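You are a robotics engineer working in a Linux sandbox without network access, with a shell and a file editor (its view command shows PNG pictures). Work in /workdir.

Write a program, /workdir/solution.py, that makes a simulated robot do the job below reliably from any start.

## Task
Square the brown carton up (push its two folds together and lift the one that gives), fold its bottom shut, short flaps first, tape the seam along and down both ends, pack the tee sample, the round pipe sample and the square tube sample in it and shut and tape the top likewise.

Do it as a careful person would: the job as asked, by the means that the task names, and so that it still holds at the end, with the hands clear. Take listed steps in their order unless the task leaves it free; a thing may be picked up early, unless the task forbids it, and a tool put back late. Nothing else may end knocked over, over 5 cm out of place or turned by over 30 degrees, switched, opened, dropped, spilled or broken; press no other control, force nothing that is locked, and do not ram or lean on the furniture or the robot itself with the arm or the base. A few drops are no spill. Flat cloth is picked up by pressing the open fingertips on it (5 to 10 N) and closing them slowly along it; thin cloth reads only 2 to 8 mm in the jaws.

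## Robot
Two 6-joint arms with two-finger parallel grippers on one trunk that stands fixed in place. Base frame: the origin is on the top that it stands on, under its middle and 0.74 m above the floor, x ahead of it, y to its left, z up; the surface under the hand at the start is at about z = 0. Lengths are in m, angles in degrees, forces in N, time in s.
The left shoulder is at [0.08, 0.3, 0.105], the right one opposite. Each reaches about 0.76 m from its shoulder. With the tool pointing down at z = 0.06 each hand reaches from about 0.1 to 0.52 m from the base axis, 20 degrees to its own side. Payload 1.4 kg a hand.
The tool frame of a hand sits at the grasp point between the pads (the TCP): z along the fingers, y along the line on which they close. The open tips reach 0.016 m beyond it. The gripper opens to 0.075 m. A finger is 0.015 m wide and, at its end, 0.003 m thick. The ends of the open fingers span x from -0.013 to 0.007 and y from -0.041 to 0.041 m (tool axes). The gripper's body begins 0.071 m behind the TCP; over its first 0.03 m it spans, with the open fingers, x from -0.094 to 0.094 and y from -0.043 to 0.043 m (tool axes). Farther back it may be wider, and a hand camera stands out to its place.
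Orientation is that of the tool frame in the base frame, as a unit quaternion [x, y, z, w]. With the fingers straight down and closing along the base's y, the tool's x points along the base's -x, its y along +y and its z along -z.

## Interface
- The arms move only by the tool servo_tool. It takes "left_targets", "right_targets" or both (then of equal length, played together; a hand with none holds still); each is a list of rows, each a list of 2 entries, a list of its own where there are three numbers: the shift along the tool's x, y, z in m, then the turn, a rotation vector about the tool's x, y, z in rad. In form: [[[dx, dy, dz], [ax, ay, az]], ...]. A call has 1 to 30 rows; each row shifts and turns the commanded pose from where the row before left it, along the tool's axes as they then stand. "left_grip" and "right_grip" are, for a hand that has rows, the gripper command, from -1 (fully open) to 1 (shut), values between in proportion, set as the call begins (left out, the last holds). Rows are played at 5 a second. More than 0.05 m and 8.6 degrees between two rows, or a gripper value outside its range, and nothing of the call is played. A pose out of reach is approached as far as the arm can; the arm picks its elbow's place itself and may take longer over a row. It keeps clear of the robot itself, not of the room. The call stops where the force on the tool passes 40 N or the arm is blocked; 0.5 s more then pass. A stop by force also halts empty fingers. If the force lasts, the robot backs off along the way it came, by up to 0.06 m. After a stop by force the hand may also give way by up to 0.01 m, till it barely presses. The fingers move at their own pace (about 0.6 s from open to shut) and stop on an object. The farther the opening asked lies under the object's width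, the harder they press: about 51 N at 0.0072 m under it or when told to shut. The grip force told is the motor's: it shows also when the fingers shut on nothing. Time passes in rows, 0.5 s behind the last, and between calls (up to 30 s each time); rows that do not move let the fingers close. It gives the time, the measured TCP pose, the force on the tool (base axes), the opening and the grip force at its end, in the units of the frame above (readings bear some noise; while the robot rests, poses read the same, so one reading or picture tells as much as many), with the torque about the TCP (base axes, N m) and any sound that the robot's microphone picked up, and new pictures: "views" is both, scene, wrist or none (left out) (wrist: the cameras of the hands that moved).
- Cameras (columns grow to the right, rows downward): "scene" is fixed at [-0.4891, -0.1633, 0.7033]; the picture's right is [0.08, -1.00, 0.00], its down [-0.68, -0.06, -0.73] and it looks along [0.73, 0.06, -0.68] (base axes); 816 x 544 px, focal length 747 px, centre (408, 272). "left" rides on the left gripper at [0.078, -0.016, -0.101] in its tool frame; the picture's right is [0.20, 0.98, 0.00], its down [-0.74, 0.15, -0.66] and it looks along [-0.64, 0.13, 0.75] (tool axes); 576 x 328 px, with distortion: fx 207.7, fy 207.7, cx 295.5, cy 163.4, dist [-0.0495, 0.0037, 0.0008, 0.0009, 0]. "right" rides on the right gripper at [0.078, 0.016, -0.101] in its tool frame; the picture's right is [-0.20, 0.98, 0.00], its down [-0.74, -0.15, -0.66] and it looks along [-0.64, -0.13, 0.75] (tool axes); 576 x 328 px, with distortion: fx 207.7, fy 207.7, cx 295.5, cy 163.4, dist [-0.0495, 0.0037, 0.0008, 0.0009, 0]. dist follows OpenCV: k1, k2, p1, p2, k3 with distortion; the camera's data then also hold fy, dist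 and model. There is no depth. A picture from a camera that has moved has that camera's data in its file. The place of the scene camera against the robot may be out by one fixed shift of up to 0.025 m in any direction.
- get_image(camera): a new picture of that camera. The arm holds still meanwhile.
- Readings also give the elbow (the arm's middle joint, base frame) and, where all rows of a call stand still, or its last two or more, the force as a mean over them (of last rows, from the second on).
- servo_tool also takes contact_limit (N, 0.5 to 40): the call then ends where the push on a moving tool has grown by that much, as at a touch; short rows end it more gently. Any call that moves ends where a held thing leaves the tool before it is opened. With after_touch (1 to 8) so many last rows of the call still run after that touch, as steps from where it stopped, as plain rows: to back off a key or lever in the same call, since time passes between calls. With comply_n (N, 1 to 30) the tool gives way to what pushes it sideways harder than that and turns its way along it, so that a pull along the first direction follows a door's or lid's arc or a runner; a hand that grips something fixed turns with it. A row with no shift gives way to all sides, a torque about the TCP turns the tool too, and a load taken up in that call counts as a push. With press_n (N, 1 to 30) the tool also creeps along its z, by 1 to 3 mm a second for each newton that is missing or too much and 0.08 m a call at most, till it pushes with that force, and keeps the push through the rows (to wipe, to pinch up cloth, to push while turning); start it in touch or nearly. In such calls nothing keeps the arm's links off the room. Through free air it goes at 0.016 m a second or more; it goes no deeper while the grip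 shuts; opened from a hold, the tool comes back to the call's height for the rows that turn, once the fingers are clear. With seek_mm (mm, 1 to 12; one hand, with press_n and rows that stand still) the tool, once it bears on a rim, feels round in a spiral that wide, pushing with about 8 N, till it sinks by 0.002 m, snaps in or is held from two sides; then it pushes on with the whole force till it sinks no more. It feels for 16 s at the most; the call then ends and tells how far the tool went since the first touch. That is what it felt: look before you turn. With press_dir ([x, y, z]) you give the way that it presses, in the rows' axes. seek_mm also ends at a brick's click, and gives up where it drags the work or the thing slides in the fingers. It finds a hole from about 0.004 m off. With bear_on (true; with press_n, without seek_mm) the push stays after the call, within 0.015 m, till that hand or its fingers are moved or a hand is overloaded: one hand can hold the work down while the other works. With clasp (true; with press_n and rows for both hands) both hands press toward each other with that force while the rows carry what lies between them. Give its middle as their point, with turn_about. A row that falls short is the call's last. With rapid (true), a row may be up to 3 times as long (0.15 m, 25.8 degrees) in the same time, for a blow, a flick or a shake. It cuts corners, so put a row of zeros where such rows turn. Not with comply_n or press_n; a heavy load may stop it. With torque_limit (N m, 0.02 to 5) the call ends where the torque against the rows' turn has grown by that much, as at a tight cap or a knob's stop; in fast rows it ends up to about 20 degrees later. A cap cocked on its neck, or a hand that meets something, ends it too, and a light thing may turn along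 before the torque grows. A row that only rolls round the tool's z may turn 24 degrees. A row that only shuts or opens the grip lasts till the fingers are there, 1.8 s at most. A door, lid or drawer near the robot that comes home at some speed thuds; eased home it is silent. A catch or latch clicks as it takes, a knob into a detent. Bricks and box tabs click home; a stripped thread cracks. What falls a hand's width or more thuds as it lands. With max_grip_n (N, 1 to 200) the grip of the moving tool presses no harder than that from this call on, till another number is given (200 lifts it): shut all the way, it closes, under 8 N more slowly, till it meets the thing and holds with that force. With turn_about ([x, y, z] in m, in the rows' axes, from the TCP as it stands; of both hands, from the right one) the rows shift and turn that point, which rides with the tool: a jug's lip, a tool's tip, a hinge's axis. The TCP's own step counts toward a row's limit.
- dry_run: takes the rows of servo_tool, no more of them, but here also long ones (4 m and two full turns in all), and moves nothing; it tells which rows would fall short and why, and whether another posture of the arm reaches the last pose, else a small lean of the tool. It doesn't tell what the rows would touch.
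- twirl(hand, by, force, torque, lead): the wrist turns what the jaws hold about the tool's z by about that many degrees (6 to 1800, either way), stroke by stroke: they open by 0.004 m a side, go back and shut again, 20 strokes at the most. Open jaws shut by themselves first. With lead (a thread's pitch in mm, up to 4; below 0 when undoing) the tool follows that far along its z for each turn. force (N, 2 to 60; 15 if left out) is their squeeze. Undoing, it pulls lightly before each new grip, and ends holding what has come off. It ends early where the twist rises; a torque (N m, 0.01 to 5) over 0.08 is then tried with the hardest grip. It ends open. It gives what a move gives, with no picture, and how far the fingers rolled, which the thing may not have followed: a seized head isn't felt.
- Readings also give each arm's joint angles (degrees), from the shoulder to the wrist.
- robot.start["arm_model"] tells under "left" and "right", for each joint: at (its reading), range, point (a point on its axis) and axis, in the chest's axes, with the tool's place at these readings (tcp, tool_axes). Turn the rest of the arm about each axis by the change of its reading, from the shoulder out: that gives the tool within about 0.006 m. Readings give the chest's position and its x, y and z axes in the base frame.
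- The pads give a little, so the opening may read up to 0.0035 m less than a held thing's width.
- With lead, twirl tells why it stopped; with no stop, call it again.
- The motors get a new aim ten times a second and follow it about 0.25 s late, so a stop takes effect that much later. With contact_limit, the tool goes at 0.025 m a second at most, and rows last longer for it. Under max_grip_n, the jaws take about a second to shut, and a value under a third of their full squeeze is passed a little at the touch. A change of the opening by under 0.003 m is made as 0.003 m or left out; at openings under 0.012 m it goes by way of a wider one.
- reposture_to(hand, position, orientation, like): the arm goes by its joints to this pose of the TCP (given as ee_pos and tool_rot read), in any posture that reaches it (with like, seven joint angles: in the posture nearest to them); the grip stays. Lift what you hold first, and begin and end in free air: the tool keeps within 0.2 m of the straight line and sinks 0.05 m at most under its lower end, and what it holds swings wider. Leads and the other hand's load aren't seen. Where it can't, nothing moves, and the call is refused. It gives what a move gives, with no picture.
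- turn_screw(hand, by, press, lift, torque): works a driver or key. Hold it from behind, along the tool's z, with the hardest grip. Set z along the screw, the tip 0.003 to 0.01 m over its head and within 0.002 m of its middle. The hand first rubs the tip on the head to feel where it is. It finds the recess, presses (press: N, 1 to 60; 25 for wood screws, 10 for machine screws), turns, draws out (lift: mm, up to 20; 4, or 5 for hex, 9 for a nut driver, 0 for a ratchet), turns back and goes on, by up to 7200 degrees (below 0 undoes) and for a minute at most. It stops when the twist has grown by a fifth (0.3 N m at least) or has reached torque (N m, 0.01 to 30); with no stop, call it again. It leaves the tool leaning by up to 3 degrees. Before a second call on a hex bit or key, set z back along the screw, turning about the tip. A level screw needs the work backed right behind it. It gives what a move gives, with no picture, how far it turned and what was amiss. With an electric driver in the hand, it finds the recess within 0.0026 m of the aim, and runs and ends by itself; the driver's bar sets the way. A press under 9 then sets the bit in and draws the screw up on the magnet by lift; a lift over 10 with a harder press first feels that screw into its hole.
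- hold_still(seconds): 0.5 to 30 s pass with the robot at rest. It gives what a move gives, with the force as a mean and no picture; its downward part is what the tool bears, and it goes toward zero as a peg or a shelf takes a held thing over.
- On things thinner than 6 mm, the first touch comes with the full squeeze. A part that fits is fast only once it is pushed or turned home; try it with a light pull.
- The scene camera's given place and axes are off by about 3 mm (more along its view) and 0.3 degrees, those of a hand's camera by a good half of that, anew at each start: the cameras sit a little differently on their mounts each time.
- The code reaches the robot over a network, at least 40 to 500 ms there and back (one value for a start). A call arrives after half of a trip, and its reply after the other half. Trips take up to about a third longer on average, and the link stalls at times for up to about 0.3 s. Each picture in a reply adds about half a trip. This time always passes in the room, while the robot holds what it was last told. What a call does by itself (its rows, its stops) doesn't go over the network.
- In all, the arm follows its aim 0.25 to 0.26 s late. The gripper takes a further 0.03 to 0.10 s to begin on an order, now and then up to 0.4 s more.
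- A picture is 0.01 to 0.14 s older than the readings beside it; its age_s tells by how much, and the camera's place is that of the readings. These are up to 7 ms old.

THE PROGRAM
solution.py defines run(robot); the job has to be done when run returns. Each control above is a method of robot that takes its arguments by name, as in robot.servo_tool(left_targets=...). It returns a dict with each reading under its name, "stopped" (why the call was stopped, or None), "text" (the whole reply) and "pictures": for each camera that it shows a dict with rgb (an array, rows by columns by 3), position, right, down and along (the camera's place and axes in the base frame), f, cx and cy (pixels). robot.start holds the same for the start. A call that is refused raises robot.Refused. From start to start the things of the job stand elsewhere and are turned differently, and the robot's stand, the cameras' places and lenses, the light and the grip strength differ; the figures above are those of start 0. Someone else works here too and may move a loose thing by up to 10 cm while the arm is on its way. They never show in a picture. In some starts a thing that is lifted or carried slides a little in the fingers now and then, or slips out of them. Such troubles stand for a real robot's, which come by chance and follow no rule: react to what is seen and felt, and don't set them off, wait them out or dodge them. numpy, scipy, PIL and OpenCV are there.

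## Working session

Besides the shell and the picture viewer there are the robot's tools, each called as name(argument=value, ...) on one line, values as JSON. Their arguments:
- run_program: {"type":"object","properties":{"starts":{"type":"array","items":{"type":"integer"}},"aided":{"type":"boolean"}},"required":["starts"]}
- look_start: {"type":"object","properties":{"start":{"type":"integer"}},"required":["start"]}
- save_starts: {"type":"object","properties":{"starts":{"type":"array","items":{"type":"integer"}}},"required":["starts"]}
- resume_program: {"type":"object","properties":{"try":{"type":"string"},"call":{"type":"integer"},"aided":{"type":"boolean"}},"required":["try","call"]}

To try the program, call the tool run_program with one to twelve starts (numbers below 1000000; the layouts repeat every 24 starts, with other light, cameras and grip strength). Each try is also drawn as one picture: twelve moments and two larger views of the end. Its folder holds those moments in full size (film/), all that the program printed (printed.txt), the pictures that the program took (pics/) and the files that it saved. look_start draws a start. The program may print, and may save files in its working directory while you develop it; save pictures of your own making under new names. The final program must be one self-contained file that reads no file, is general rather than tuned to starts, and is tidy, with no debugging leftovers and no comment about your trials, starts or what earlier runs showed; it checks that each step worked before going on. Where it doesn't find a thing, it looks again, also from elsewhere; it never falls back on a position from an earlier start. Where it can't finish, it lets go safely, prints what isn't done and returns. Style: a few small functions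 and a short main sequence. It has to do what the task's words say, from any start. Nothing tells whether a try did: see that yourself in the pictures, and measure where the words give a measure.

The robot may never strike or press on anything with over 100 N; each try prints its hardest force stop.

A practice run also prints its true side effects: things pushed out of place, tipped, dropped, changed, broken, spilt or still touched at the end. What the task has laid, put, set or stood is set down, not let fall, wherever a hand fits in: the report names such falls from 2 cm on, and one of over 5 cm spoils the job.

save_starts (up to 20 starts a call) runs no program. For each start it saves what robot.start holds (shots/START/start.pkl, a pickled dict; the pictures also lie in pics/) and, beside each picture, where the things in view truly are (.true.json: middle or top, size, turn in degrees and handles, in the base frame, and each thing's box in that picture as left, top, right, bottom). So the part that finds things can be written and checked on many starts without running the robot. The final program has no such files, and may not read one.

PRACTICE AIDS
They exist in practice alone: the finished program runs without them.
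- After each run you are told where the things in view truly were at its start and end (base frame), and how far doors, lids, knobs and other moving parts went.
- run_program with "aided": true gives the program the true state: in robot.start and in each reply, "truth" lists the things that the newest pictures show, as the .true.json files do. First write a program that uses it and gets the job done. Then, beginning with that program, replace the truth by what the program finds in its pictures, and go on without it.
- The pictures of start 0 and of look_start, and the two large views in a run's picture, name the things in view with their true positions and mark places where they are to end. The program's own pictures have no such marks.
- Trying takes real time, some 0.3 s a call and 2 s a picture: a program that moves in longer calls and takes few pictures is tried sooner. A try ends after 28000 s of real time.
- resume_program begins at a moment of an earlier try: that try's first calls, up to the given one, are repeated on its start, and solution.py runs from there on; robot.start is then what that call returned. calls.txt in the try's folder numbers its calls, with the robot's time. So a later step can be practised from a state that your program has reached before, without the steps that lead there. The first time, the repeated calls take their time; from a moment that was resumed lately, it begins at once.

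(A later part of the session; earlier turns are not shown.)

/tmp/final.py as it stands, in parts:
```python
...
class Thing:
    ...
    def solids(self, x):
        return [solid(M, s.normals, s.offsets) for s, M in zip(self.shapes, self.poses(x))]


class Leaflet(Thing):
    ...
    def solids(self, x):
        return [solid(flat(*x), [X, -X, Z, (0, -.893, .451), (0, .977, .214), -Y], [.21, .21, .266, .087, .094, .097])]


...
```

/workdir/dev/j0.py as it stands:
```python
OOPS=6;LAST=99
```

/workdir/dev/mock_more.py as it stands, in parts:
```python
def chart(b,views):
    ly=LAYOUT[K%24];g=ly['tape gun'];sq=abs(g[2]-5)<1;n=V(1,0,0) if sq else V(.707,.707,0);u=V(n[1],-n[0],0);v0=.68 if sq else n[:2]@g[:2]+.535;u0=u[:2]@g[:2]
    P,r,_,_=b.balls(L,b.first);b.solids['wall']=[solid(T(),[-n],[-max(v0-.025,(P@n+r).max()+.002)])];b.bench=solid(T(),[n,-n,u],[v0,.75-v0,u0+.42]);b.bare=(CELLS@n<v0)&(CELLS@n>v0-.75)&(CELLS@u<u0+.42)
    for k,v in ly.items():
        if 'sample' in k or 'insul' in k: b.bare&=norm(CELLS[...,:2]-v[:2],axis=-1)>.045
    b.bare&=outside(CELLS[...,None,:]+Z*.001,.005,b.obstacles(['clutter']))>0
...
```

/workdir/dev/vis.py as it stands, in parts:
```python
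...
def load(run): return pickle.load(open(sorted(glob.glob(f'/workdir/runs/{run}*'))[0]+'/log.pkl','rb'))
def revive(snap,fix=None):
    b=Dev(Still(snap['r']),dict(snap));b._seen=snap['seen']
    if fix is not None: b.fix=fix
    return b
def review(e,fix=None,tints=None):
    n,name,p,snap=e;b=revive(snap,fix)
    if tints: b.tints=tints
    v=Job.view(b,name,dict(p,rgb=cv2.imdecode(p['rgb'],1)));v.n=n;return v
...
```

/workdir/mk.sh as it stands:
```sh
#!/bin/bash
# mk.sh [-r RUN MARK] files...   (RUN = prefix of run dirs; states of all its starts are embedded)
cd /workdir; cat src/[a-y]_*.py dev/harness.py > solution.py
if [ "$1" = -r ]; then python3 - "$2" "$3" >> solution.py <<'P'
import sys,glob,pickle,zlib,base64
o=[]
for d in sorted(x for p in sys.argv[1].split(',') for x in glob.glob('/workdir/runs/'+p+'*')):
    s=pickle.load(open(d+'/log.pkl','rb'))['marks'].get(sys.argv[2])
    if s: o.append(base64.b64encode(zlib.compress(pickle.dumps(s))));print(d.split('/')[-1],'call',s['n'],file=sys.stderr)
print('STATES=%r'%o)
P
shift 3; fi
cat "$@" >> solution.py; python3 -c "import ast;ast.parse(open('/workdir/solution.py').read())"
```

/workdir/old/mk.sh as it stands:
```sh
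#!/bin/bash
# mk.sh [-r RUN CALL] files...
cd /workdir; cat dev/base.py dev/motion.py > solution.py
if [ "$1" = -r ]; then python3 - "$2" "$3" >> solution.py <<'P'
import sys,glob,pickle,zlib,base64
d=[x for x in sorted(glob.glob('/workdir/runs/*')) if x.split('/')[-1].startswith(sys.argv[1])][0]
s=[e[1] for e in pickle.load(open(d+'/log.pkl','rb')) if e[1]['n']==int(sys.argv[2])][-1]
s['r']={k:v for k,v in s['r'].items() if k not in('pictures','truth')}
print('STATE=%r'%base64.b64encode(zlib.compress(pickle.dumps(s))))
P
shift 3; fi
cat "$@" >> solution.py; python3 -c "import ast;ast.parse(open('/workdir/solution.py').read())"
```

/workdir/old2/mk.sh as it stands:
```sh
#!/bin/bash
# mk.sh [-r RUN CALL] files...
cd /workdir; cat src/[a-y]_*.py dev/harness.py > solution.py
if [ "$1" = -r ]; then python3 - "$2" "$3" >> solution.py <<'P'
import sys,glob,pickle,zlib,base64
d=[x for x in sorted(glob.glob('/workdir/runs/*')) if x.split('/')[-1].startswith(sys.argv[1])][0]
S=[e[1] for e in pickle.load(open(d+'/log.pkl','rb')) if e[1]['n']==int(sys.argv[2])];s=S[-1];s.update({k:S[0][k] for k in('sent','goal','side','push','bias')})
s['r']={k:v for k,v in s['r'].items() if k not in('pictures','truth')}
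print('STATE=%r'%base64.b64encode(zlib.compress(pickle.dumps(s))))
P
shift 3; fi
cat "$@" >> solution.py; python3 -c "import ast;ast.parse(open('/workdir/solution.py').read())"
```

```bash
cd /workdir; ./mk.sh dev/j0.py; cat > /tmp/wall.py <<'E'
exec(open('/workdir/dev/vis.py').read())
for run in sys.argv[1:]:
    lg=load(run);s=lg['marks']['s0'];b=revive(s);old=b.solids['wall'][0]
    vs=[review(e,b.fix) for e in lg['views'] if e[0]<=s['n']]
    g0=[(v.name[0],np.round(np.log(v.gains[2]/v.gains[0]),2)) for v in vs[:3]]
    chart(b,vs);new=b.solids['wall'][0]
    print(run,'old',old[0][0][:2],old[1],'new',new[0][0][:2],new[1],g0,{k:round(float(np.log(t[1][2]/t[1][0])),2) for k,t in b.tints.items()})
E
python3 /tmp/wall.py 102_start117 102_start45 102_start261 $(ls -d runs/099_* | xargs -n1 basename) 2>&1 | tail -20
```

```text
102_start117 old [-0.4012 -0.916 ] [-0.8243] new [-0.6903 -0.7236] [-0.4883] [('s', np.float64(-0.06)), ('r', np.float64(-0.08)), ('l', np.float64(0.13))] {'scene': -0.06, 'right': -0.09, 'left': -0.28}
102_start45 old [-0.7198 -0.6942] [-0.4883] new [-0.6825 -0.7309] [-0.4825] [('s', np.float64(0.06)), ('r', np.float64(0.06)), ('l', np.float64(0.06))] {'scene': 0.06, 'right': 0.05, 'left': 0.07}
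102_start261 old [-0.7137 -0.7005] [-0.4891] new [-0.6888 -0.7249] [-0.4853] [('s', np.float64(-0.0)), ('r', np.float64(0.02)), ('l', np.float64(-0.0))] {'scene': -0.0, 'right': 0.02, 'left': 0.05}
099_start30 old [-0.6393 -0.769 ] [-0.4599] new [-0.6786 -0.7345] [-0.474] [('s', np.float64(-0.2)), ('r', np.float64(-0.06)), ('l', np.float64(-0.2))] {'scene': -0.2, 'right': -0.07, 'left': -0.05}
099_start39 old [-0.7082 -0.706 ] [-0.4938] new [-0.7082 -0.706 ] [-0.4938] [('s', np.float64(0.11)), ('r', np.float64(0.11)), ('l', np.float64(0.11))] {'scene': 0.11, 'right': 0.11, 'left': 0.11}
099_start42 old [-0.7042 -0.71  ] [-0.4868] new [-0.6917 -0.7222] [-0.4847] [('s', np.float64(-0.0)), ('r', np.float64(0.02)), ('l', np.float64(-0.0))] {'scene': -0.0, 'right': 0.01, 'left': 0.02}
099_start48 old [-0.6997 -0.7144] [-0.4865] new [-0.6997 -0.7144] [-0.4892] [('s', np.float64(-0.02)), ('r', np.float64(-0.01)), ('l', np.float64(-0.02))] {'scene': -0.02, 'right': -0.01, 'left': -0.12}
099_start49 old [-0.7149 -0.6992] [-0.443] new [-0.7149 -0.6992] [-0.4429] [('s', np.float64(0.0)), ('r', np.float64(-0.01)), ('l', np.float64(0.0))] {'scene': 0.0, 'right': -0.01, 'left': 0.02}
099_start57 old [-0.7031 -0.7111] [-0.446] new [-0.7031 -0.7111] [-0.446] [('s', np.float64(0.05)), ('r', np.float64(0.01)), ('l', np.float64(0.05))] {'scene': 0.05, 'right': 0.01, 'left': 0.02}
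099_start58 old [-0.9997  0.0248] [-0.6397] new [-1.      0.0074] [-0.6375] [('s', np.float64(0.02)), ('r', np.float64(0.01)), ('l', np.float64(0.04))] {'scene': 0.02, 'right': 0.01, 'left': 0.05}
099_start59 old [-0.9999  0.0134] [-0.6412] new [-0.9998 -0.0215] [-0.6381] [('s', np.float64(-0.04)), ('r', np.float64(-0.08)), ('l', np.float64(-0.06))] {'scene': -0.04, 'right': -0.1, 'left': -0.05}
099_start61 old [-0.6927 -0.7212] [-0.4353] new [-0.6927 -0.7212] [-0.4353] [('s', np.float64(-0.0)), ('r', np.float64(0.09)), ('l', np.float64(-0.0))] {'scene': -0.0, 'right': 0.1, 'left': 0.03}
099_start62 old [-0.7011 -0.713 ] [-0.4977] new [-0.6886 -0.7252] [-0.4947] [('s', np.float64(0.0)), ('r', np.float64(-0.0)), ('l', np.float64(0.0))] {'scene': 0.0, 'right': -0.01, 'left': -0.02}
099_start67 old [-0.702  -0.7122] [-0.4541] new [-0.702  -0.7122] [-0.4541] [('s', np.float64(-0.05)), ('r', np.float64(-0.1)), ('l', np.float64(-0.05))] {'scene': -0.05, 'right': -0.1, 'left': -0.1}
099_start71 old [-0.6946 -0.7194] [-0.4408] new [-0.6946 -0.7194] [-0.4408] [('s', np.float64(0.03)), ('r', np.float64(-0.05)), ('l', np.float64(0.03))] {'scene': 0.03, 'right': -0.05, 'left': -0.05}
```

```bash
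cd /workdir; cat dev/mm.sh; rm -rf /tmp/src_103; cp -r src /tmp/src_103; timeout 420 dev/mm.sh 117 118 "START|TROUBLE|ENOUGH|Not done|Error|File|packed" 2>&1 | tail; python3 dev/final.py; cp solution.py /tmp/final_103.py; wc solution.py
```

```text
#!/bin/bash
# mm.sh A B [grep]: two mock processes
cd /workdir; (OMP_NUM_THREADS=1 python3 dev/mock.py $1 v > /tmp/m1.txt 2>&1 &  OMP_NUM_THREADS=1 python3 dev/mock.py $2 v > /tmp/m2.txt 2>&1; wait); cat /tmp/m1.txt /tmp/m2.txt | grep -v "^  #[0-9]\|^  ==" | grep -E "${3:-.}" | sed 's/ sample//; s/square //; s/round //; s/tape //; s/^  //' | cut -c1-170 | awk '/^START/{printf "\n%s:",$0;next}{printf " %s;",$0}'; echo

START 117 131s: The carton is packed and taped.;
START 118 118s: TROUBLE #763 no free way for the right hand ['tidy:2402', 'move_leaflet:2218', 'approach:1293', 'bring:1261', 'travel:807', 'set_out:822']; The carton is packed and taped.;
undefined set()
unused anywhere set()
attributes never read set()
unused in grasps {'upright'}
2494 lines
  2493  15482 109867 solution.py
```

run_program(starts=[189,239,238,236,232,228,218,220,225,223,221,219])

```text
start 189: the program ran to its end; ended at 2704 s after 1663 calls; force stops 0; side effects: none; picture: runs/103_start189/film.png
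truly, at the start (base frame, m): tee sample middle [0.753, -0.357, 0.018], turned -126.0 degrees; brown carton inside top [0.114, -0.119, 0.079], turned -67.0 degrees; round pipe sample middle [0.724, -0.096, 0.019], turned -111.0 degrees; square tube sample middle [0.631, -0.187, 0.015], turned 136.0 degrees; red tape gun middle [0.401, -0.41, 0.029], turned 50.0 degrees; brown carton back top flap middle [0.296, -0.204, 0.011], turned to 0.0 degrees (shut 90.0, open 0.0); brown carton back wall middle [0.214, -0.239, 0.011], turned to 178.0 degrees (shut 90.0, open 0.0); brown carton back bottom flap middle [0.133, -0.274, 0.011], turned to 0.0 degrees (shut 90.0, open 0.0); leaflet middle [0.418, 0.035, 0.133], turned -49.0 degrees; brown carton front top flap middle [0.236, -0.066, 0.002], turned to 0.0 degrees (shut 90.0, open 0.0); brown carton left top flap middle [0.219, -0.035, 0.008], turned to 0.0 degrees (shut 90.0, open 0.0); brown carton left wall middle [0.141, -0.069, 0.008], turned to 2.0 degrees (shut 90.0, open 0.0); insulating tape middle [0.697, -0.477, 0.01], turned -51.0 degrees; brown carton front bottom flap middle [0.073, -0.137, 0.002], turned to 0.0 degrees (shut 90.0, open 0.0); brown carton left bottom flap middle [0.063, -0.103, 0.008], turned to 0.0 degrees (shut 90.0, open 0.0)
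truly, at the end (base frame, m): brown carton middle [0.386, -0.164, 0.052], turned -54.0 degrees; brown carton back top flap middle [0.295, -0.235, 0.103], turned to 90.2 degrees (shut 90.0, open 0.0); brown carton back wall middle [0.264, -0.258, 0.052], turned to 91.6 degrees (shut 90.0, open 0.0); red tape gun middle [0.396, -0.413, 0.029], turned 47.0 degrees; brown carton left top flap middle [0.282, -0.151, 0.095], turned to 95.9 degrees (shut 90.0, open 0.0); brown carton left wall middle [0.259, -0.121, 0.052], turned to 88.4 degrees (shut 90.0, open 0.0); brown carton front top flap middle [0.355, -0.186, 0.103], turned to 90.5 degrees (shut 90.0, open 0.0); leaflet middle [0.434, 0.035, 0.133], turned -52.0 degrees
truly, parts that move: brown carton back top flap turns from 90 (shut) to 0 (open) degrees: 0 at the start, -2.6 to 90.5 on the way, 90.2 at the end; brown carton back wall turns from 90 (shut) to 0 (open) degrees: 178 at the start, 45 to 178 on the way, 91.6 at the end; brown carton back bottom flap turns from 90 (shut) to 0 (open) degrees: 0 at the start, -1.8 to 90.7 on the way, 90 at the end; brown carton front top flap turns from 90 (shut) to 0 (open) degrees: 0 at the start, -2.6 to 90.6 on the way, 90.5 at the end; brown carton left top flap turns from 90 (shut) to 0 (open) degrees: 0 at the start, 0 to 153.4 on the way, 95.9 at the end; brown carton left wall turns from 90 (shut) to 0 (open) degrees: 2 at the start, 2 to 135 on the way, 88.4 at the end; brown carton front bottom flap turns from 90 (shut) to 0 (open) degrees: 0 at the start, 0 to 90.6 on the way, 90 at the end; brown carton left bottom flap turns from 90 (shut) to 0 (open) degrees: 0 at the start, 0 to 156.1 on the way, 91.3 at the end
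The carton is packed and taped.

start 239: the program ran to its end; ended at 2246 s after 1438 calls; force stops 0; side effects: none; picture: runs/103_start239/film.png
truly, at the start (base frame, m): tee sample middle [0.812, -0.411, 0.018], turned 51.0 degrees; round pipe sample middle [0.549, -0.226, 0.019], turned -20.0 degrees; square tube sample middle [0.594, -0.35, 0.015], turned 104.0 degrees; brown carton right top flap middle [0.324, -0.289, 0.004], turned to -0.0 degrees (shut 90.0, open 0.0); brown carton back top flap middle [0.306, -0.259, 0.011], turned to 0.0 degrees (shut 90.0, open 0.0); brown carton right wall middle [0.257, -0.342, 0.004], turned to 2.0 degrees (shut 90.0, open 0.0); red tape gun middle [0.401, -0.48, 0.029], turned 50.0 degrees; brown carton back wall middle [0.236, -0.314, 0.011], turned to 178.0 degrees (shut 90.0, open 0.0); leaflet middle [0.33, 0.008, 0.133], turned -58.0 degrees; brown carton right bottom flap middle [0.19, -0.394, 0.004], turned to -0.0 degrees (shut 90.0, open 0.0); brown carton back bottom flap middle [0.165, -0.368, 0.011], turned to 0.0 degrees (shut 90.0, open 0.0); brown carton left top flap middle [0.189, -0.116, 0.008], turned to 0.0 degrees (shut 90.0, open 0.0); brown carton left wall middle [0.122, -0.168, 0.008], turned to 2.0 degrees (shut 90.0, open 0.0); brown carton front bottom flap middle [0.074, -0.25, 0.002], turned to 0.0 degrees (shut 90.0, open 0.0); brown carton left bottom flap middle [0.055, -0.22, 0.008], turned to 0.0 degrees (shut 90.0, open 0.0); insulating tape middle [0.697, -0.548, 0.01], turned -51.0 degrees
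truly, at the end (base frame, m): brown carton middle [0.309, -0.213, 0.052], turned -77.0 degrees; brown carton right top flap middle [0.25, -0.306, 0.095], turned to 95.9 degrees (shut 90.0, open 0.0); brown carton right wall middle [0.26, -0.343, 0.052], turned to 87.5 degrees (shut 90.0, open 0.0); brown carton back top flap middle [0.198, -0.245, 0.103], turned to 90.2 degrees (shut 90.0, open 0.0); brown carton front top flap middle [0.272, -0.222, 0.103], turned to 90.4 degrees (shut 90.0, open 0.0); leaflet middle [0.344, 0.003, 0.133], turned -55.0 degrees; red tape gun middle [0.399, -0.483, 0.029], turned 49.0 degrees; brown carton back wall middle [0.161, -0.254, 0.052], turned to 92.5 degrees (shut 90.0, open 0.0); brown carton left wall middle [0.21, -0.124, 0.052], turned to 87.5 degrees (shut 90.0, open 0.0); brown carton back bottom flap middle [0.198, -0.245, 0.002], turned to 90.0 degrees (shut 90.0, open 0.0)
truly, parts that move: brown carton right top flap turns from 90 (shut) to 0 (open) degrees: -0 at the start, -0 to 158.1 on the way, 95.9 at the end; brown carton back top flap turns from 90 (shut) to 0 (open) degrees: 0 at the start, -2.2 to 90.5 on the way, 90.2 at the end; brown carton right wall turns from 90 (shut) to 0 (open) degrees: 2 at the start, 2 to 135 on the way, 87.5 at the end; brown carton back wall turns from 90 (shut) to 0 (open) degrees: 178 at the start, 45 to 178 on the way, 92.5 at the end; brown carton right bottom flap turns from 90 (shut) to 0 (open) degrees: -0 at the start, -0 to 157.1 on the way, 89.7 at the end; brown carton back bottom flap turns from 90 (shut) to 0 (open) degrees: 0 at the start, -1.5 to 90.5 on the way, 90 at the end; brown carton left top flap turns from 90 (shut) to 0 (open) degrees: 0 at the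 start, 0 to 154.8 on the way, 93.8 at the end; brown carton left wall turns from 90 (shut) to 0 (open) degrees: 2 at the start, 2 to 135 on the way, 87.5 at the end
The carton is packed and taped.

start 238: the program ran to its end; ended at 1882 s after 1355 calls; force stops 0; side effects: none; picture: runs/103_start238/film.png
truly, at the start (base frame, m): tee sample middle [0.478, -0.554, 0.018], turned 84.0 degrees; brown carton inside top [0.125, -0.026, 0.079], turned -86.0 degrees; round pipe sample middle [0.296, -0.379, 0.019], turned -35.0 degrees; square tube sample middle [0.408, -0.726, 0.015], turned 46.0 degrees; brown carton back top flap middle [0.268, -0.166, 0.011], turned to 0.0 degrees (shut 90.0, open 0.0); brown carton back wall middle [0.179, -0.172, 0.011], turned to 178.0 degrees (shut 90.0, open 0.0); leaflet middle [0.48, -0.094, 0.133], turned -106.0 degrees; brown carton back bottom flap middle [0.091, -0.178, 0.011], turned to 0.0 degrees (shut 90.0, open 0.0); red tape gun middle [0.144, -0.523, 0.029], turned 5.0 degrees; brown carton front top flap middle [0.258, -0.017, 0.002], turned to 0.0 degrees (shut 90.0, open 0.0); brown carton left top flap middle [0.251, 0.018, 0.008], turned to 0.0 degrees (shut 90.0, open 0.0); brown carton left wall middle [0.167, 0.012, 0.008], turned to 2.0 degrees (shut 90.0, open 0.0); brown carton front bottom flap middle [0.08, -0.029, 0.002], turned to 0.0 degrees (shut 90.0, open 0.0); brown carton left bottom flap middle [0.082, 0.007, 0.008], turned to 0.0 degrees (shut 90.0, open 0.0)
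truly, at the end (base frame, m): brown carton middle [0.289, -0.19, 0.052], turned -102.0 degrees; brown carton left top flap middle [0.23, -0.106, 0.098], turned to 91.6 degrees (shut 90.0, open 0.0); red tape gun middle [0.138, -0.519, 0.029], turned 5.0 degrees; brown carton left wall middle [0.237, -0.068, 0.052], turned to 87.5 degrees (shut 90.0, open 0.0); brown carton right wall middle [0.19, -0.287, 0.052], turned to 87.5 degrees (shut 90.0, open 0.0); brown carton back top flap middle [0.175, -0.172, 0.103], turned to 90.0 degrees (shut 90.0, open 0.0); brown carton front top flap middle [0.252, -0.182, 0.103], turned to 90.3 degrees (shut 90.0, open 0.0); brown carton back wall middle [0.138, -0.164, 0.052], turned to 92.5 degrees (shut 90.0, open 0.0); brown carton left bottom flap middle [0.23, -0.106, 0.005], turned to 89.7 degrees (shut 90.0, open 0.0); brown carton back bottom flap middle [0.175, -0.172, 0.002], turned to 90.0 degrees (shut 90.0, open 0.0); leaflet middle [0.457, -0.073, 0.133], turned -112.0 degrees; brown carton front bottom flap middle [0.252, -0.182, 0.002], turned to 90.0 degrees (shut 90.0, open 0.0)
truly, parts that move: brown carton back top flap turns from 90 (shut) to 0 (open) degrees: 0 at the start, -1.5 to 90.5 on the way, 90 at the end; brown carton back wall turns from 90 (shut) to 0 (open) degrees: 178 at the start, 45 to 178 on the way, 92.5 at the end; brown carton back bottom flap turns from 90 (shut) to 0 (open) degrees: 0 at the start, -1.7 to 90.8 on the way, 90 at the end; brown carton front top flap turns from 90 (shut) to 0 (open) degrees: 0 at the start, -1.7 to 90.4 on the way, 90.3 at the end; brown carton left top flap turns from 90 (shut) to 0 (open) degrees: 0 at the start, 0 to 151.3 on the way, 91.6 at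 the end; brown carton left wall turns from 90 (shut) to 0 (open) degrees: 2 at the start, 2 to 135 on the way, 87.5 at the end; brown carton front bottom flap turns from 90 (shut) to 0 (open) degrees: 0 at the start, -0.1 to 90.7 on the way, 90 at the end; brown carton left bottom flap turns from 90 (shut) to 0 (open) degrees: 0 at the start, 0 to 155.4 on the way, 89.7 at the end
The carton is packed and taped.

start 236: the program ran to its end; ended at 2221 s after 1502 calls; force stops 0; side effects: none; picture: runs/103_start236/film.png
truly, at the start (base frame, m): brown carton middle [0.109, -0.138, 0.002], turned -43.0 degrees; tee sample middle [0.622, -0.245, 0.018], turned 115.0 degrees; brown carton inside top [0.078, -0.171, 0.079], turned -43.0 degrees; round pipe sample middle [0.739, -0.4, 0.019], turned -29.0 degrees; square tube sample middle [0.814, -0.338, 0.015], turned 89.0 degrees; red tape gun middle [0.401, -0.41, 0.029], turned 50.0 degrees; leaflet middle [0.358, 0.043, 0.133], turned -30.0 degrees; brown carton back top flap middle [0.279, -0.174, 0.011], turned to 0.0 degrees (shut 90.0, open 0.0); brown carton back wall middle [0.219, -0.24, 0.011], turned to 178.0 degrees (shut 90.0, open 0.0); brown carton back bottom flap middle [0.158, -0.305, 0.011], turned to 0.0 degrees (shut 90.0, open 0.0); brown carton front top flap middle [0.169, -0.073, 0.002], turned to 0.0 degrees (shut 90.0, open 0.0); insulating tape middle [0.697, -0.477, 0.01], turned -51.0 degrees; brown carton left top flap middle [0.14, -0.052, 0.008], turned to 0.0 degrees (shut 90.0, open 0.0); brown carton left wall middle [0.083, -0.114, 0.008], turned to 2.0 degrees (shut 90.0, open 0.0); brown carton front bottom flap middle [0.048, -0.203, 0.002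], turned to 0.0 degrees (shut 90.0, open 0.0); brown carton left bottom flap middle [0.025, -0.177, 0.008], turned to 0.0 degrees (shut 90.0, open 0.0)
truly, at the end (base frame, m): brown carton middle [0.384, -0.166, 0.052], turned -52.0 degrees; brown carton back top flap middle [0.296, -0.241, 0.103], turned to 90.3 degrees (shut 90.0, open 0.0); brown carton back wall middle [0.266, -0.265, 0.052], turned to 92.5 degrees (shut 90.0, open 0.0); leaflet middle [0.357, 0.03, 0.133], turned -24.0 degrees; brown carton right wall middle [0.393, -0.304, 0.052], turned to 87.5 degrees (shut 90.0, open 0.0); red tape gun middle [0.402, -0.417, 0.029], turned 46.0 degrees; brown carton left wall middle [0.256, -0.127, 0.052], turned to 87.5 degrees (shut 90.0, open 0.0); brown carton front top flap middle [0.353, -0.189, 0.103], turned to 90.4 degrees (shut 90.0, open 0.0)
truly, parts that move: brown carton back top flap turns from 90 (shut) to 0 (open) degrees: 0 at the start, -1.8 to 90.5 on the way, 90.3 at the end; brown carton back wall turns from 90 (shut) to 0 (open) degrees: 178 at the start, 45 to 178 on the way, 92.5 at the end; brown carton back bottom flap turns from 90 (shut) to 0 (open) degrees: 0 at the start, -1.7 to 90.7 on the way, 90 at the end; brown carton front top flap turns from 90 (shut) to 0 (open) degrees: 0 at the start, -1.8 to 90.5 on the way, 90.4 at the end; brown carton left top flap turns from 90 (shut) to 0 (open) degrees: 0 at the start, 0 to 155.1 on the way, 94.2 at the end; brown carton left wall turns from 90 (shut) to 0 (open) degrees: 2 at the start, 2 to 135 on the way, 87.5 at the end; brown carton front bottom flap turns from 90 (shut) to 0 (open) degrees: 0 at the start, -1 to 90.7 on the way, 90 at the end; brown carton left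 bottom flap turns from 90 (shut) to 0 (open) degrees: 0 at the start, 0 to 157.4 on the way, 89.7 at the end
The carton is packed and taped.

start 232: the program ran to its end; ended at 2122 s after 1415 calls; force stops 0; side effects: none; picture: runs/103_start232/film.png
truly, at the start (base frame, m): tee sample middle [0.648, -0.331, 0.018], turned -69.0 degrees; brown carton inside top [0.116, -0.204, 0.079], turned -67.0 degrees; round pipe sample middle [0.385, -0.269, 0.019], turned -143.0 degrees; square tube sample middle [0.789, -0.465, 0.015], turned -100.0 degrees; brown carton right bottom flap middle [0.151, -0.39, 0.004], turned to -0.0 degrees (shut 90.0, open 0.0); brown carton back bottom flap middle [0.134, -0.359, 0.011], turned to 0.0 degrees (shut 90.0, open 0.0); brown carton back wall middle [0.215, -0.324, 0.011], turned to 178.0 degrees (shut 90.0, open 0.0); leaflet middle [0.406, -0.022, 0.133], turned -41.0 degrees; brown carton back top flap middle [0.297, -0.29, 0.011], turned to 0.0 degrees (shut 90.0, open 0.0); red tape gun middle [0.471, -0.551, 0.029], turned 50.0 degrees; brown carton front bottom flap middle [0.075, -0.221, 0.002], turned to 0.0 degrees (shut 90.0, open 0.0); brown carton left top flap middle [0.222, -0.121, 0.008], turned to 0.0 degrees (shut 90.0, open 0.0); brown carton left bottom flap middle [0.065, -0.187, 0.008], turned to 0.0 degrees (shut 90.0, open 0.0); brown carton front top flap middle [0.239, -0.152, 0.002], turned to 0.0 degrees (shut 90.0, open 0.0); brown carton left wall middle [0.144, -0.154, 0.008], turned to 2.0 degrees (shut 90.0, open 0.0)
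truly, at the end (base frame, m): brown carton middle [0.377, -0.169, 0.052], turned -54.0 degrees; brown carton back top flap middle [0.287, -0.242, 0.103], turned to 90.2 degrees (shut 90.0, open 0.0); brown carton back wall middle [0.256, -0.264, 0.052], turned to 92.5 degrees (shut 90.0, open 0.0); brown carton left top flap middle [0.275, -0.156, 0.097], turned to 93.2 degrees (shut 90.0, open 0.0); brown carton left wall middle [0.251, -0.126, 0.052], turned to 87.5 degrees (shut 90.0, open 0.0); brown carton front top flap middle [0.346, -0.191, 0.103], turned to 90.4 degrees (shut 90.0, open 0.0); leaflet middle [0.403, -0.025, 0.133], turned -40.0 degrees; red tape gun middle [0.459, -0.546, 0.029], turned 48.0 degrees
truly, parts that move: brown carton right bottom flap turns from 90 (shut) to 0 (open) degrees: -0 at the start, -0 to 156.7 on the way, 89.7 at the end; brown carton back bottom flap turns from 90 (shut) to 0 (open) degrees: 0 at the start, -1.7 to 90.5 on the way, 90 at the end; brown carton back wall turns from 90 (shut) to 0 (open) degrees: 178 at the start, 45 to 178 on the way, 92.5 at the end; brown carton back top flap turns from 90 (shut) to 0 (open) degrees: 0 at the start, -1.6 to 90.5 on the way, 90.2 at the end; brown carton front bottom flap turns from 90 (shut) to 0 (open) degrees: 0 at the start, 0 to 90.4 on the way, 90 at the end; brown carton left top flap turns from 90 (shut) to 0 (open) degrees: 0 at the start, 0 to 153.7 on the way, 93.2 at the end; brown carton left bottom flap turns from 90 (shut) to 0 (open) degrees: 0 at the start, 0 to 155.6 on the way, 89.7 at the end; brown carton front top flap turns from 90 (shut) to 0 (open) degrees: 0 at the start, -1.8 to 90.4 on the way, 90.4 at the end
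The carton is packed and taped.

start 228: the program ran to its end; ended at 2331 s after 1586 calls; force stops 0; side effects: none; picture: runs/103_start228/film.png
truly, at the start (base frame, m): brown carton middle [0.188, -0.141, 0.002], turned -72.0 degrees; tee sample middle [0.763, -0.298, 0.018], turned 95.0 degrees; brown carton inside top [0.145, -0.155, 0.079], turned -72.0 degrees; round pipe sample middle [0.749, -0.124, 0.019], turned 77.0 degrees; square tube sample middle [0.68, -0.454, 0.015], turned -110.0 degrees; brown carton back top flap middle [0.318, -0.257, 0.011], turned to 0.0 degrees (shut 90.0, open 0.0); brown carton back wall middle [0.233, -0.284, 0.011], turned to 178.0 degrees (shut 90.0, open 0.0); red tape gun middle [0.471, -0.48, 0.029], turned 50.0 degrees; leaflet middle [0.466, 0.017, 0.133], turned -43.0 degrees; brown carton front top flap middle [0.273, -0.114, 0.002], turned to 0.0 degrees (shut 90.0, open 0.0); brown carton back bottom flap middle [0.149, -0.311, 0.011], turned to 0.0 degrees (shut 90.0, open 0.0); brown carton left top flap middle [0.258, -0.082, 0.008], turned to 0.0 degrees (shut 90.0, open 0.0); brown carton left wall middle [0.177, -0.108, 0.008], turned to 2.0 degrees (shut 90.0, open 0.0); brown carton front bottom flap middle [0.103, -0.168, 0.002], turned to 0.0 degrees (shut 90.0, open 0.0); brown carton left bottom flap middle [0.096, -0.133, 0.008], turned to 0.0 degrees (shut 90.0, open 0.0)
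truly, at the end (base frame, m): brown carton middle [0.381, -0.162, 0.052], turned -54.0 degrees; brown carton back top flap middle [0.291, -0.234, 0.103], turned to 90.3 degrees (shut 90.0, open 0.0); brown carton back wall middle [0.26, -0.256, 0.052], turned to 92.5 degrees (shut 90.0, open 0.0); brown carton left top flap middle [0.279, -0.148, 0.098], turned to 91.6 degrees (shut 90.0, open 0.0); brown carton left wall middle [0.255, -0.118, 0.052], turned to 87.5 degrees (shut 90.0, open 0.0); brown carton front top flap middle [0.35, -0.184, 0.103], turned to 90.3 degrees (shut 90.0, open 0.0); red tape gun middle [0.469, -0.481, 0.029], turned 48.0 degrees; leaflet middle [0.463, 0.013, 0.133], turned -43.0 degrees
truly, parts that move: brown carton back top flap turns from 90 (shut) to 0 (open) degrees: 0 at the start, -0.5 to 90.5 on the way, 90.3 at the end; brown carton back wall turns from 90 (shut) to 0 (open) degrees: 178 at the start, 45 to 178 on the way, 92.5 at the end; brown carton front top flap turns from 90 (shut) to 0 (open) degrees: 0 at the start, -1.7 to 90.4 on the way, 90.3 at the end; brown carton back bottom flap turns from 90 (shut) to 0 (open) degrees: 0 at the start, -1.4 to 90.5 on the way, 90 at the end; brown carton left top flap turns from 90 (shut) to 0 (open) degrees: 0 at the start, 0 to 150.4 on the way, 91.6 at the end; brown carton left wall turns from 90 (shut) to 0 (open) degrees: 2 at the start, 2 to 135 on the way, 87.5 at the end; brown carton front bottom flap turns from 90 (shut) to 0 (open) degrees: 0 at the start, 0 to 90.5 on the way, 90 at the end; brown carton left bottom flap turns from 90 (shut) to 0 (open) degrees: 0 at the start, 0 to 157.1 on the way, 89.7 at the end
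The carton is packed and taped.

start 218: the program ran to its end; ended at 2054 s after 1420 calls; force stops 0; side effects: none; picture: runs/103_start218/film.png
truly, at the start (base frame, m): brown carton middle [0.127, -0.162, 0.002], turned -49.0 degrees; tee sample middle [0.682, -0.295, 0.018], turned 40.0 degrees; brown carton inside top [0.093, -0.192, 0.079], turned -49.0 degrees; round pipe sample middle [0.562, -0.283, 0.019], turned -63.0 degrees; square tube sample middle [0.789, -0.232, 0.015], turned 58.0 degrees; red tape gun middle [0.436, -0.445, 0.029], turned 50.0 degrees; brown carton back top flap middle [0.292, -0.217, 0.011], turned to 0.0 degrees (shut 90.0, open 0.0); leaflet middle [0.356, 0.05, 0.133], turned -33.0 degrees; brown carton back wall middle [0.225, -0.276, 0.011], turned to 178.0 degrees (shut 90.0, open 0.0); brown carton back bottom flap middle [0.158, -0.334, 0.011], turned to 0.0 degrees (shut 90.0, open 0.0); brown carton front top flap middle [0.194, -0.104, 0.002], turned to 0.0 degrees (shut 90.0, open 0.0); brown carton left top flap middle [0.168, -0.08, 0.008], turned to 0.0 degrees (shut 90.0, open 0.0); brown carton left wall middle [0.104, -0.136, 0.008], turned to 2.0 degrees (shut 90.0, open 0.0); brown carton front bottom flap middle [0.06, -0.221, 0.002], turned to 0.0 degrees (shut 90.0, open 0.0); brown carton left bottom flap middle [0.04, -0.192, 0.008], turned to 0.0 degrees (shut 90.0, open 0.0); insulating tape middle [0.732, -0.513, 0.01], turned -51.0 degrees
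truly, at the end (base frame, m): brown carton middle [0.375, -0.163, 0.052], turned -54.0 degrees; tee sample middle [0.359, -0.539, 0.018], turned 35.0 degrees; brown carton back top flap middle [0.285, -0.236, 0.103], turned to 90.1 degrees (shut 90.0, open 0.0); brown carton right top flap middle [0.357, -0.271, 0.096], turned to 95.1 degrees (shut 90.0, open 0.0); leaflet middle [0.35, 0.034, 0.133], turned -27.0 degrees; brown carton back wall middle [0.255, -0.258, 0.052], turned to 92.5 degrees (shut 90.0, open 0.0); brown carton left top flap middle [0.272, -0.15, 0.098], turned to 92.2 degrees (shut 90.0, open 0.0); brown carton left wall middle [0.249, -0.12, 0.052], turned to 87.5 degrees (shut 90.0, open 0.0); brown carton right wall middle [0.381, -0.301, 0.052], turned to 87.5 degrees (shut 90.0, open 0.0); red tape gun middle [0.432, -0.447, 0.041], turned 46.0 degrees; brown carton front top flap middle [0.344, -0.185, 0.103], turned to 90.4 degrees (shut 90.0, open 0.0)
truly, parts that move: brown carton back top flap turns from 90 (shut) to 0 (open) degrees: 0 at the start, -0.9 to 90.4 on the way, 90.1 at the end; brown carton back wall turns from 90 (shut) to 0 (open) degrees: 178 at the start, 45 to 178 on the way, 92.5 at the end; brown carton back bottom flap turns from 90 (shut) to 0 (open) degrees: 0 at the start, -0.8 to 90.7 on the way, 90 at the end; brown carton front top flap turns from 90 (shut) to 0 (open) degrees: 0 at the start, -1.7 to 90.4 on the way, 90.4 at the end; brown carton left top flap turns from 90 (shut) to 0 (open) degrees: 0 at the start, 0 to 151.8 on the way, 92.2 at the end; brown carton left wall turns from 90 (shut) to 0 (open) degrees: 2 at the start, 2 to 135 on the way, 87.5 at the end; brown carton front bottom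 flap turns from 90 (shut) to 0 (open) degrees: 0 at the start, 0 to 90.6 on the way, 90 at the end; brown carton left bottom flap turns from 90 (shut) to 0 (open) degrees: 0 at the start, 0 to 156.7 on the way, 89.7 at the end
The carton is packed and taped.

start 220: the program ran to its end; ended at 2067 s after 1352 calls; force stops 0; side effects: none; picture: runs/103_start220/film.png
truly, at the start (base frame, m): brown carton middle [0.103, -0.145, 0.002], turned -45.0 degrees; tee sample middle [0.677, -0.174, 0.018], turned 154.0 degrees; brown carton inside top [0.071, -0.176, 0.079], turned -45.0 degrees; round pipe sample middle [0.319, -0.12, 0.019], turned -164.0 degrees; square tube sample middle [0.663, -0.305, 0.015], turned -29.0 degrees; red tape gun middle [0.401, -0.41, 0.029], turned 50.0 degrees; brown carton back top flap middle [0.271, -0.188, 0.011], turned to 0.0 degrees (shut 90.0, open 0.0); brown carton back wall middle [0.209, -0.251, 0.011], turned to 178.0 degrees (shut 90.0, open 0.0); brown carton back bottom flap middle [0.146, -0.314, 0.011], turned to 0.0 degrees (shut 90.0, open 0.0); leaflet middle [0.404, 0.043, 0.133], turned -45.0 degrees; brown carton front top flap middle [0.165, -0.082, 0.002], turned to 0.0 degrees (shut 90.0, open 0.0); brown carton left top flap middle [0.138, -0.06, 0.008], turned to 0.0 degrees (shut 90.0, open 0.0); insulating tape middle [0.697, -0.477, 0.01], turned -51.0 degrees; brown carton left wall middle [0.078, -0.12, 0.008], turned to 2.0 degrees (shut 90.0, open 0.0); brown carton front bottom flap middle [0.04, -0.208, 0.002], turned to 0.0 degrees (shut 90.0, open 0.0); brown carton left bottom flap middle [0.018, -0.18, 0.008], turned to 0.0 degrees (shut 90.0, open 0.0)
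truly, at the end (base frame, m): brown carton middle [0.38, -0.16, 0.052], turned -54.0 degrees; brown carton back top flap middle [0.29, -0.233, 0.103], turned to 90.2 degrees (shut 90.0, open 0.0); brown carton right top flap middle [0.362, -0.268, 0.095], turned to 96.2 degrees (shut 90.0, open 0.0); brown carton back wall middle [0.259, -0.255, 0.052], turned to 92.5 degrees (shut 90.0, open 0.0); brown carton left top flap middle [0.278, -0.147, 0.097], turned to 93.9 degrees (shut 90.0, open 0.0); red tape gun middle [0.397, -0.409, 0.029], turned 48.0 degrees; brown carton left wall middle [0.254, -0.117, 0.052], turned to 87.5 degrees (shut 90.0, open 0.0); leaflet middle [0.407, 0.041, 0.133], turned -42.0 degrees; brown carton front top flap middle [0.349, -0.182, 0.103], turned to 90.4 degrees (shut 90.0, open 0.0)
truly, parts that move: brown carton back top flap turns from 90 (shut) to 0 (open) degrees: 0 at the start, -2.4 to 90.5 on the way, 90.2 at the end; brown carton back wall turns from 90 (shut) to 0 (open) degrees: 178 at the start, 45 to 178 on the way, 92.5 at the end; brown carton back bottom flap turns from 90 (shut) to 0 (open) degrees: 0 at the start, -1.4 to 90.7 on the way, 90 at the end; brown carton front top flap turns from 90 (shut) to 0 (open) degrees: 0 at the start, -1.7 to 90.5 on the way, 90.4 at the end; brown carton left top flap turns from 90 (shut) to 0 (open) degrees: 0 at the start, 0 to 154.6 on the way, 93.9 at the end; brown carton left wall turns from 90 (shut) to 0 (open) degrees: 2 at the start, 2 to 135 on the way, 87.5 at the end; brown carton front bottom flap turns from 90 (shut) to 0 (open) degrees: 0 at the start, 0 to 90.6 on the way, 90 at the end; brown carton left bottom flap turns from 90 (shut) to 0 (open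) degrees: 0 at the start, 0 to 156.8 on the way, 89.7 at the end
The carton is packed and taped.

start 225: the program ran to its end; ended at 2300 s after 1468 calls; force stops 0; side effects: none; picture: runs/103_start225/film.png
truly, at the start (base frame, m): tee sample middle [0.608, -0.193, 0.018], turned 140.0 degrees; brown carton inside top [0.093, -0.175, 0.079], turned -67.0 degrees; round pipe sample middle [0.685, -0.099, 0.019], turned -132.0 degrees; square tube sample middle [0.608, -0.382, 0.015], turned -66.0 degrees; brown carton back top flap middle [0.274, -0.262, 0.011], turned to 0.0 degrees (shut 90.0, open 0.0); red tape gun middle [0.401, -0.48, 0.029], turned 50.0 degrees; brown carton back wall middle [0.192, -0.297, 0.011], turned to 178.0 degrees (shut 90.0, open 0.0); leaflet middle [0.422, 0.034, 0.133], turned -35.0 degrees; brown carton front top flap middle [0.216, -0.124, 0.002], turned to 0.0 degrees (shut 90.0, open 0.0); brown carton left top flap middle [0.199, -0.093, 0.008], turned to 0.0 degrees (shut 90.0, open 0.0); brown carton back bottom flap middle [0.11, -0.331, 0.011], turned to 0.0 degrees (shut 90.0, open 0.0); brown carton left wall middle [0.121, -0.126, 0.008], turned to 2.0 degrees (shut 90.0, open 0.0); brown carton front bottom flap middle [0.052, -0.192, 0.002], turned to 0.0 degrees (shut 90.0, open 0.0); brown carton left bottom flap middle [0.042, -0.158, 0.008], turned to 0.0 degrees (shut 90.0, open 0.0); insulating tape middle [0.697, -0.548, 0.01], turned -51.0 degrees
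truly, at the end (base frame, m): brown carton middle [0.379, -0.158, 0.052], turned -54.0 degrees; brown carton back top flap middle [0.289, -0.23, 0.103], turned to 90.0 degrees (shut 90.0, open 0.0); brown carton right top flap middle [0.36, -0.266, 0.095], turned to 95.8 degrees (shut 90.0, open 0.0); brown carton left top flap middle [0.277, -0.144, 0.097], turned to 93.5 degrees (shut 90.0, open 0.0); brown carton left wall middle [0.253, -0.114, 0.052], turned to 87.5 degrees (shut 90.0, open 0.0); brown carton back wall middle [0.258, -0.252, 0.052], turned to 92.5 degrees (shut 90.0, open 0.0); red tape gun middle [0.402, -0.477, 0.029], turned 49.0 degrees; leaflet middle [0.412, 0.023, 0.133], turned -37.0 degrees; brown carton front top flap middle [0.348, -0.18, 0.103], turned to 90.4 degrees (shut 90.0, open 0.0)
truly, parts that move: brown carton back top flap turns from 90 (shut) to 0 (open) degrees: 0 at the start, -2.1 to 90.5 on the way, 90 at the end; brown carton back wall turns from 90 (shut) to 0 (open) degrees: 178 at the start, 45 to 178 on the way, 92.5 at the end; brown carton front top flap turns from 90 (shut) to 0 (open) degrees: 0 at the start, -1.7 to 90.5 on the way, 90.4 at the end; brown carton left top flap turns from 90 (shut) to 0 (open) degrees: 0 at the start, 0 to 154 on the way, 93.5 at the end; brown carton back bottom flap turns from 90 (shut) to 0 (open) degrees: 0 at the start, -1.2 to 90.6 on the way, 90 at the end; brown carton left wall turns from 90 (shut) to 0 (open) degrees: 2 at the start, 2 to 135 on the way, 87.5 at the end; brown carton front bottom flap turns from 90 (shut) to 0 (open) degrees: 0 at the start, 0 to 90.6 on the way, 90 at the end; brown carton left bottom flap turns from 90 (shut) to 0 (open) degrees: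 0 at the start, 0 to 158.5 on the way, 89.7 at the end
The carton is packed and taped.

start 223: the program ran to its end; ended at 2160 s after 1452 calls; force stops 0; side effects: none; picture: runs/103_start223/film.png
truly, at the start (base frame, m): brown carton middle [0.103, -0.145, 0.002], turned -45.0 degrees; tee sample middle [0.787, -0.224, 0.018], turned 150.0 degrees; brown carton inside top [0.071, -0.176, 0.079], turned -45.0 degrees; round pipe sample middle [0.704, -0.38, 0.019], turned -41.0 degrees; square tube sample middle [0.536, -0.214, 0.015], turned 77.0 degrees; red tape gun middle [0.401, -0.41, 0.029], turned 50.0 degrees; brown carton back top flap middle [0.271, -0.188, 0.011], turned to 0.0 degrees (shut 90.0, open 0.0); brown carton back wall middle [0.209, -0.251, 0.011], turned to 178.0 degrees (shut 90.0, open 0.0); brown carton back bottom flap middle [0.146, -0.314, 0.011], turned to 0.0 degrees (shut 90.0, open 0.0); leaflet middle [0.404, 0.042, 0.133], turned -45.0 degrees; brown carton front top flap middle [0.165, -0.082, 0.002], turned to 0.0 degrees (shut 90.0, open 0.0); insulating tape middle [0.697, -0.477, 0.01], turned -51.0 degrees; brown carton left top flap middle [0.138, -0.06, 0.008], turned to 0.0 degrees (shut 90.0, open 0.0); brown carton left wall middle [0.078, -0.12, 0.008], turned to 2.0 degrees (shut 90.0, open 0.0); brown carton front bottom flap middle [0.04, -0.208, 0.002], turned to 0.0 degrees (shut 90.0, open 0.0); brown carton left bottom flap middle [0.018, -0.18, 0.008], turned to 0.0 degrees (shut 90.0, open 0.0)
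truly, at the end (base frame, m): brown carton middle [0.381, -0.161, 0.052], turned -54.0 degrees; brown carton back top flap middle [0.291, -0.234, 0.103], turned to 90.2 degrees (shut 90.0, open 0.0); brown carton right top flap middle [0.363, -0.27, 0.095], turned to 95.7 degrees (shut 90.0, open 0.0); brown carton back wall middle [0.26, -0.257, 0.052], turned to 92.5 degrees (shut 90.0, open 0.0); brown carton left top flap middle [0.278, -0.149, 0.097], turned to 92.7 degrees (shut 90.0, open 0.0); red tape gun middle [0.399, -0.417, 0.029], turned 47.0 degrees; brown carton left wall middle [0.254, -0.119, 0.052], turned to 87.5 degrees (shut 90.0, open 0.0); leaflet middle [0.409, 0.044, 0.133], turned -50.0 degrees; brown carton front top flap middle [0.35, -0.184, 0.103], turned to 90.4 degrees (shut 90.0, open 0.0)
truly, parts that move: brown carton back top flap turns from 90 (shut) to 0 (open) degrees: 0 at the start, -1.1 to 90.5 on the way, 90.2 at the end; brown carton back wall turns from 90 (shut) to 0 (open) degrees: 178 at the start, 45 to 178 on the way, 92.5 at the end; brown carton back bottom flap turns from 90 (shut) to 0 (open) degrees: 0 at the start, -2.1 to 90.6 on the way, 90 at the end; brown carton front top flap turns from 90 (shut) to 0 (open) degrees: 0 at the start, -1.7 to 90.4 on the way, 90.4 at the end; brown carton left top flap turns from 90 (shut) to 0 (open) degrees: 0 at the start, 0 to 152.9 on the way, 92.7 at the end; brown carton left wall turns from 90 (shut) to 0 (open) degrees: 2 at the start, 2 to 135 on the way, 87.5 at the end; brown carton front bottom flap turns from 90 (shut) to 0 (open) degrees: 0 at the start, -1.5 to 90.5 on the way, 90 at the end; brown carton left bottom flap turns from 90 (shut) to 0 (open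) degrees: 0 at the start, 0 to 154.1 on the way, 89.7 at the end
The carton is packed and taped.

start 221: the program ran to its end; ended at 1889 s after 1309 calls; force stops 0; side effects: none; picture: runs/103_start221/film.png
truly, at the start (base frame, m): brown carton middle [0.103, -0.145, 0.002], turned -45.0 degrees; tee sample middle [0.629, -0.254, 0.018], turned 137.0 degrees; brown carton inside top [0.071, -0.176, 0.079], turned -45.0 degrees; round pipe sample middle [0.605, -0.156, 0.019], turned 136.0 degrees; square tube sample middle [0.684, -0.361, 0.015], turned 122.0 degrees; red tape gun middle [0.401, -0.41, 0.029], turned 50.0 degrees; brown carton back top flap middle [0.271, -0.188, 0.011], turned to 0.0 degrees (shut 90.0, open 0.0); brown carton back wall middle [0.209, -0.251, 0.011], turned to 178.0 degrees (shut 90.0, open 0.0); brown carton back bottom flap middle [0.146, -0.314, 0.011], turned to 0.0 degrees (shut 90.0, open 0.0); leaflet middle [0.405, 0.042, 0.133], turned -45.0 degrees; brown carton front top flap middle [0.165, -0.082, 0.002], turned to 0.0 degrees (shut 90.0, open 0.0); brown carton left top flap middle [0.138, -0.06, 0.008], turned to 0.0 degrees (shut 90.0, open 0.0); insulating tape middle [0.697, -0.477, 0.01], turned -51.0 degrees; brown carton left wall middle [0.078, -0.12, 0.008], turned to 2.0 degrees (shut 90.0, open 0.0); brown carton front bottom flap middle [0.04, -0.208, 0.002], turned to 0.0 degrees (shut 90.0, open 0.0); brown carton left bottom flap middle [0.018, -0.18, 0.008], turned to 0.0 degrees (shut 90.0, open 0.0)
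truly, at the end (base frame, m): brown carton middle [0.383, -0.163, 0.052], turned -53.0 degrees; brown carton back top flap middle [0.295, -0.238, 0.103], turned to 90.3 degrees (shut 90.0, open 0.0); brown carton back wall middle [0.265, -0.261, 0.052], turned to 92.5 degrees (shut 90.0, open 0.0); red tape gun middle [0.401, -0.419, 0.029], turned 46.0 degrees; brown carton left top flap middle [0.281, -0.153, 0.098], turned to 92.5 degrees (shut 90.0, open 0.0); brown carton left wall middle [0.256, -0.123, 0.052], turned to 87.5 degrees (shut 90.0, open 0.0); brown carton front top flap middle [0.353, -0.186, 0.103], turned to 90.4 degrees (shut 90.0, open 0.0); leaflet middle [0.405, 0.042, 0.133], turned -45.0 degrees
truly, parts that move: brown carton back top flap turns from 90 (shut) to 0 (open) degrees: 0 at the start, -1.5 to 90.5 on the way, 90.3 at the end; brown carton back wall turns from 90 (shut) to 0 (open) degrees: 178 at the start, 45 to 178 on the way, 92.5 at the end; brown carton back bottom flap turns from 90 (shut) to 0 (open) degrees: 0 at the start, -1.7 to 90.5 on the way, 90 at the end; brown carton front top flap turns from 90 (shut) to 0 (open) degrees: 0 at the start, -1.7 to 90.4 on the way, 90.4 at the end; brown carton left top flap turns from 90 (shut) to 0 (open) degrees: 0 at the start, 0 to 152.6 on the way, 92.5 at the end; brown carton left wall turns from 90 (shut) to 0 (open) degrees: 2 at the start, 2 to 135 on the way, 87.5 at the end; brown carton front bottom flap turns from 90 (shut) to 0 (open) degrees: 0 at the start, 0 to 90.5 on the way, 90 at the end; brown carton left bottom flap turns from 90 (shut) to 0 (open) degrees: 0 at the start, 0 to 155.6 on the way, 89.7 at the end
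The carton is packed and taped.

start 219: the program ran to its end; ended at 2104 s after 1381 calls; force stops 0; side effects: none; picture: runs/103_start219/film.png
truly, at the start (base frame, m): brown carton middle [0.103, -0.145, 0.002], turned -45.0 degrees; tee sample middle [0.602, -0.254, 0.018], turned 140.0 degrees; brown carton inside top [0.071, -0.176, 0.079], turned -45.0 degrees; round pipe sample middle [0.634, -0.385, 0.019], turned 24.0 degrees; square tube sample middle [0.807, -0.35, 0.015], turned 139.0 degrees; red tape gun middle [0.401, -0.41, 0.029], turned 50.0 degrees; brown carton back top flap middle [0.271, -0.188, 0.011], turned to 0.0 degrees (shut 90.0, open 0.0); brown carton back wall middle [0.209, -0.251, 0.011], turned to 178.0 degrees (shut 90.0, open 0.0); brown carton back bottom flap middle [0.146, -0.314, 0.011], turned to 0.0 degrees (shut 90.0, open 0.0); leaflet middle [0.404, 0.044, 0.133], turned -45.0 degrees; brown carton front top flap middle [0.165, -0.082, 0.002], turned to 0.0 degrees (shut 90.0, open 0.0); brown carton left top flap middle [0.138, -0.06, 0.008], turned to 0.0 degrees (shut 90.0, open 0.0); insulating tape middle [0.697, -0.477, 0.01], turned -51.0 degrees; brown carton left wall middle [0.078, -0.12, 0.008], turned to 2.0 degrees (shut 90.0, open 0.0); brown carton front bottom flap middle [0.04, -0.208, 0.002], turned to 0.0 degrees (shut 90.0, open 0.0); brown carton left bottom flap middle [0.018, -0.18, 0.008], turned to 0.0 degrees (shut 90.0, open 0.0)
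truly, at the end (base frame, m): brown carton middle [0.384, -0.166, 0.052], turned -55.0 degrees; brown carton back top flap middle [0.294, -0.238, 0.103], turned to 90.1 degrees (shut 90.0, open 0.0); brown carton left top flap middle [0.282, -0.152, 0.096], turned to 94.7 degrees (shut 90.0, open 0.0); brown carton back wall middle [0.263, -0.26, 0.052], turned to 92.5 degrees (shut 90.0, open 0.0); brown carton left wall middle [0.258, -0.122, 0.052], turned to 87.5 degrees (shut 90.0, open 0.0); leaflet middle [0.404, 0.044, 0.133], turned -45.0 degrees; red tape gun middle [0.403, -0.414, 0.029], turned 45.0 degrees; brown carton front top flap middle [0.353, -0.188, 0.103], turned to 90.4 degrees (shut 90.0, open 0.0)
truly, parts that move: brown carton back top flap turns from 90 (shut) to 0 (open) degrees: 0 at the start, -2.8 to 90.5 on the way, 90.1 at the end; brown carton back wall turns from 90 (shut) to 0 (open) degrees: 178 at the start, 45 to 178 on the way, 92.5 at the end; brown carton back bottom flap turns from 90 (shut) to 0 (open) degrees: 0 at the start, -1.7 to 90.6 on the way, 90 at the end; brown carton front top flap turns from 90 (shut) to 0 (open) degrees: 0 at the start, -2.1 to 90.5 on the way, 90.4 at the end; brown carton left top flap turns from 90 (shut) to 0 (open) degrees: 0 at the start, 0 to 155.6 on the way, 94.7 at the end; brown carton left wall turns from 90 (shut) to 0 (open) degrees: 2 at the start, 2 to 135 on the way, 87.5 at the end; brown carton front bottom flap turns from 90 (shut) to 0 (open) degrees: 0 at the start, -1.5 to 90.5 on the way, 90 at the end; brown carton left bottom flap turns from 90 (shut) to 0 (open) degrees: 0 at the start, 0 to 158.2 on the way, 89.7 at the end
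The carton is packed and taped.
```

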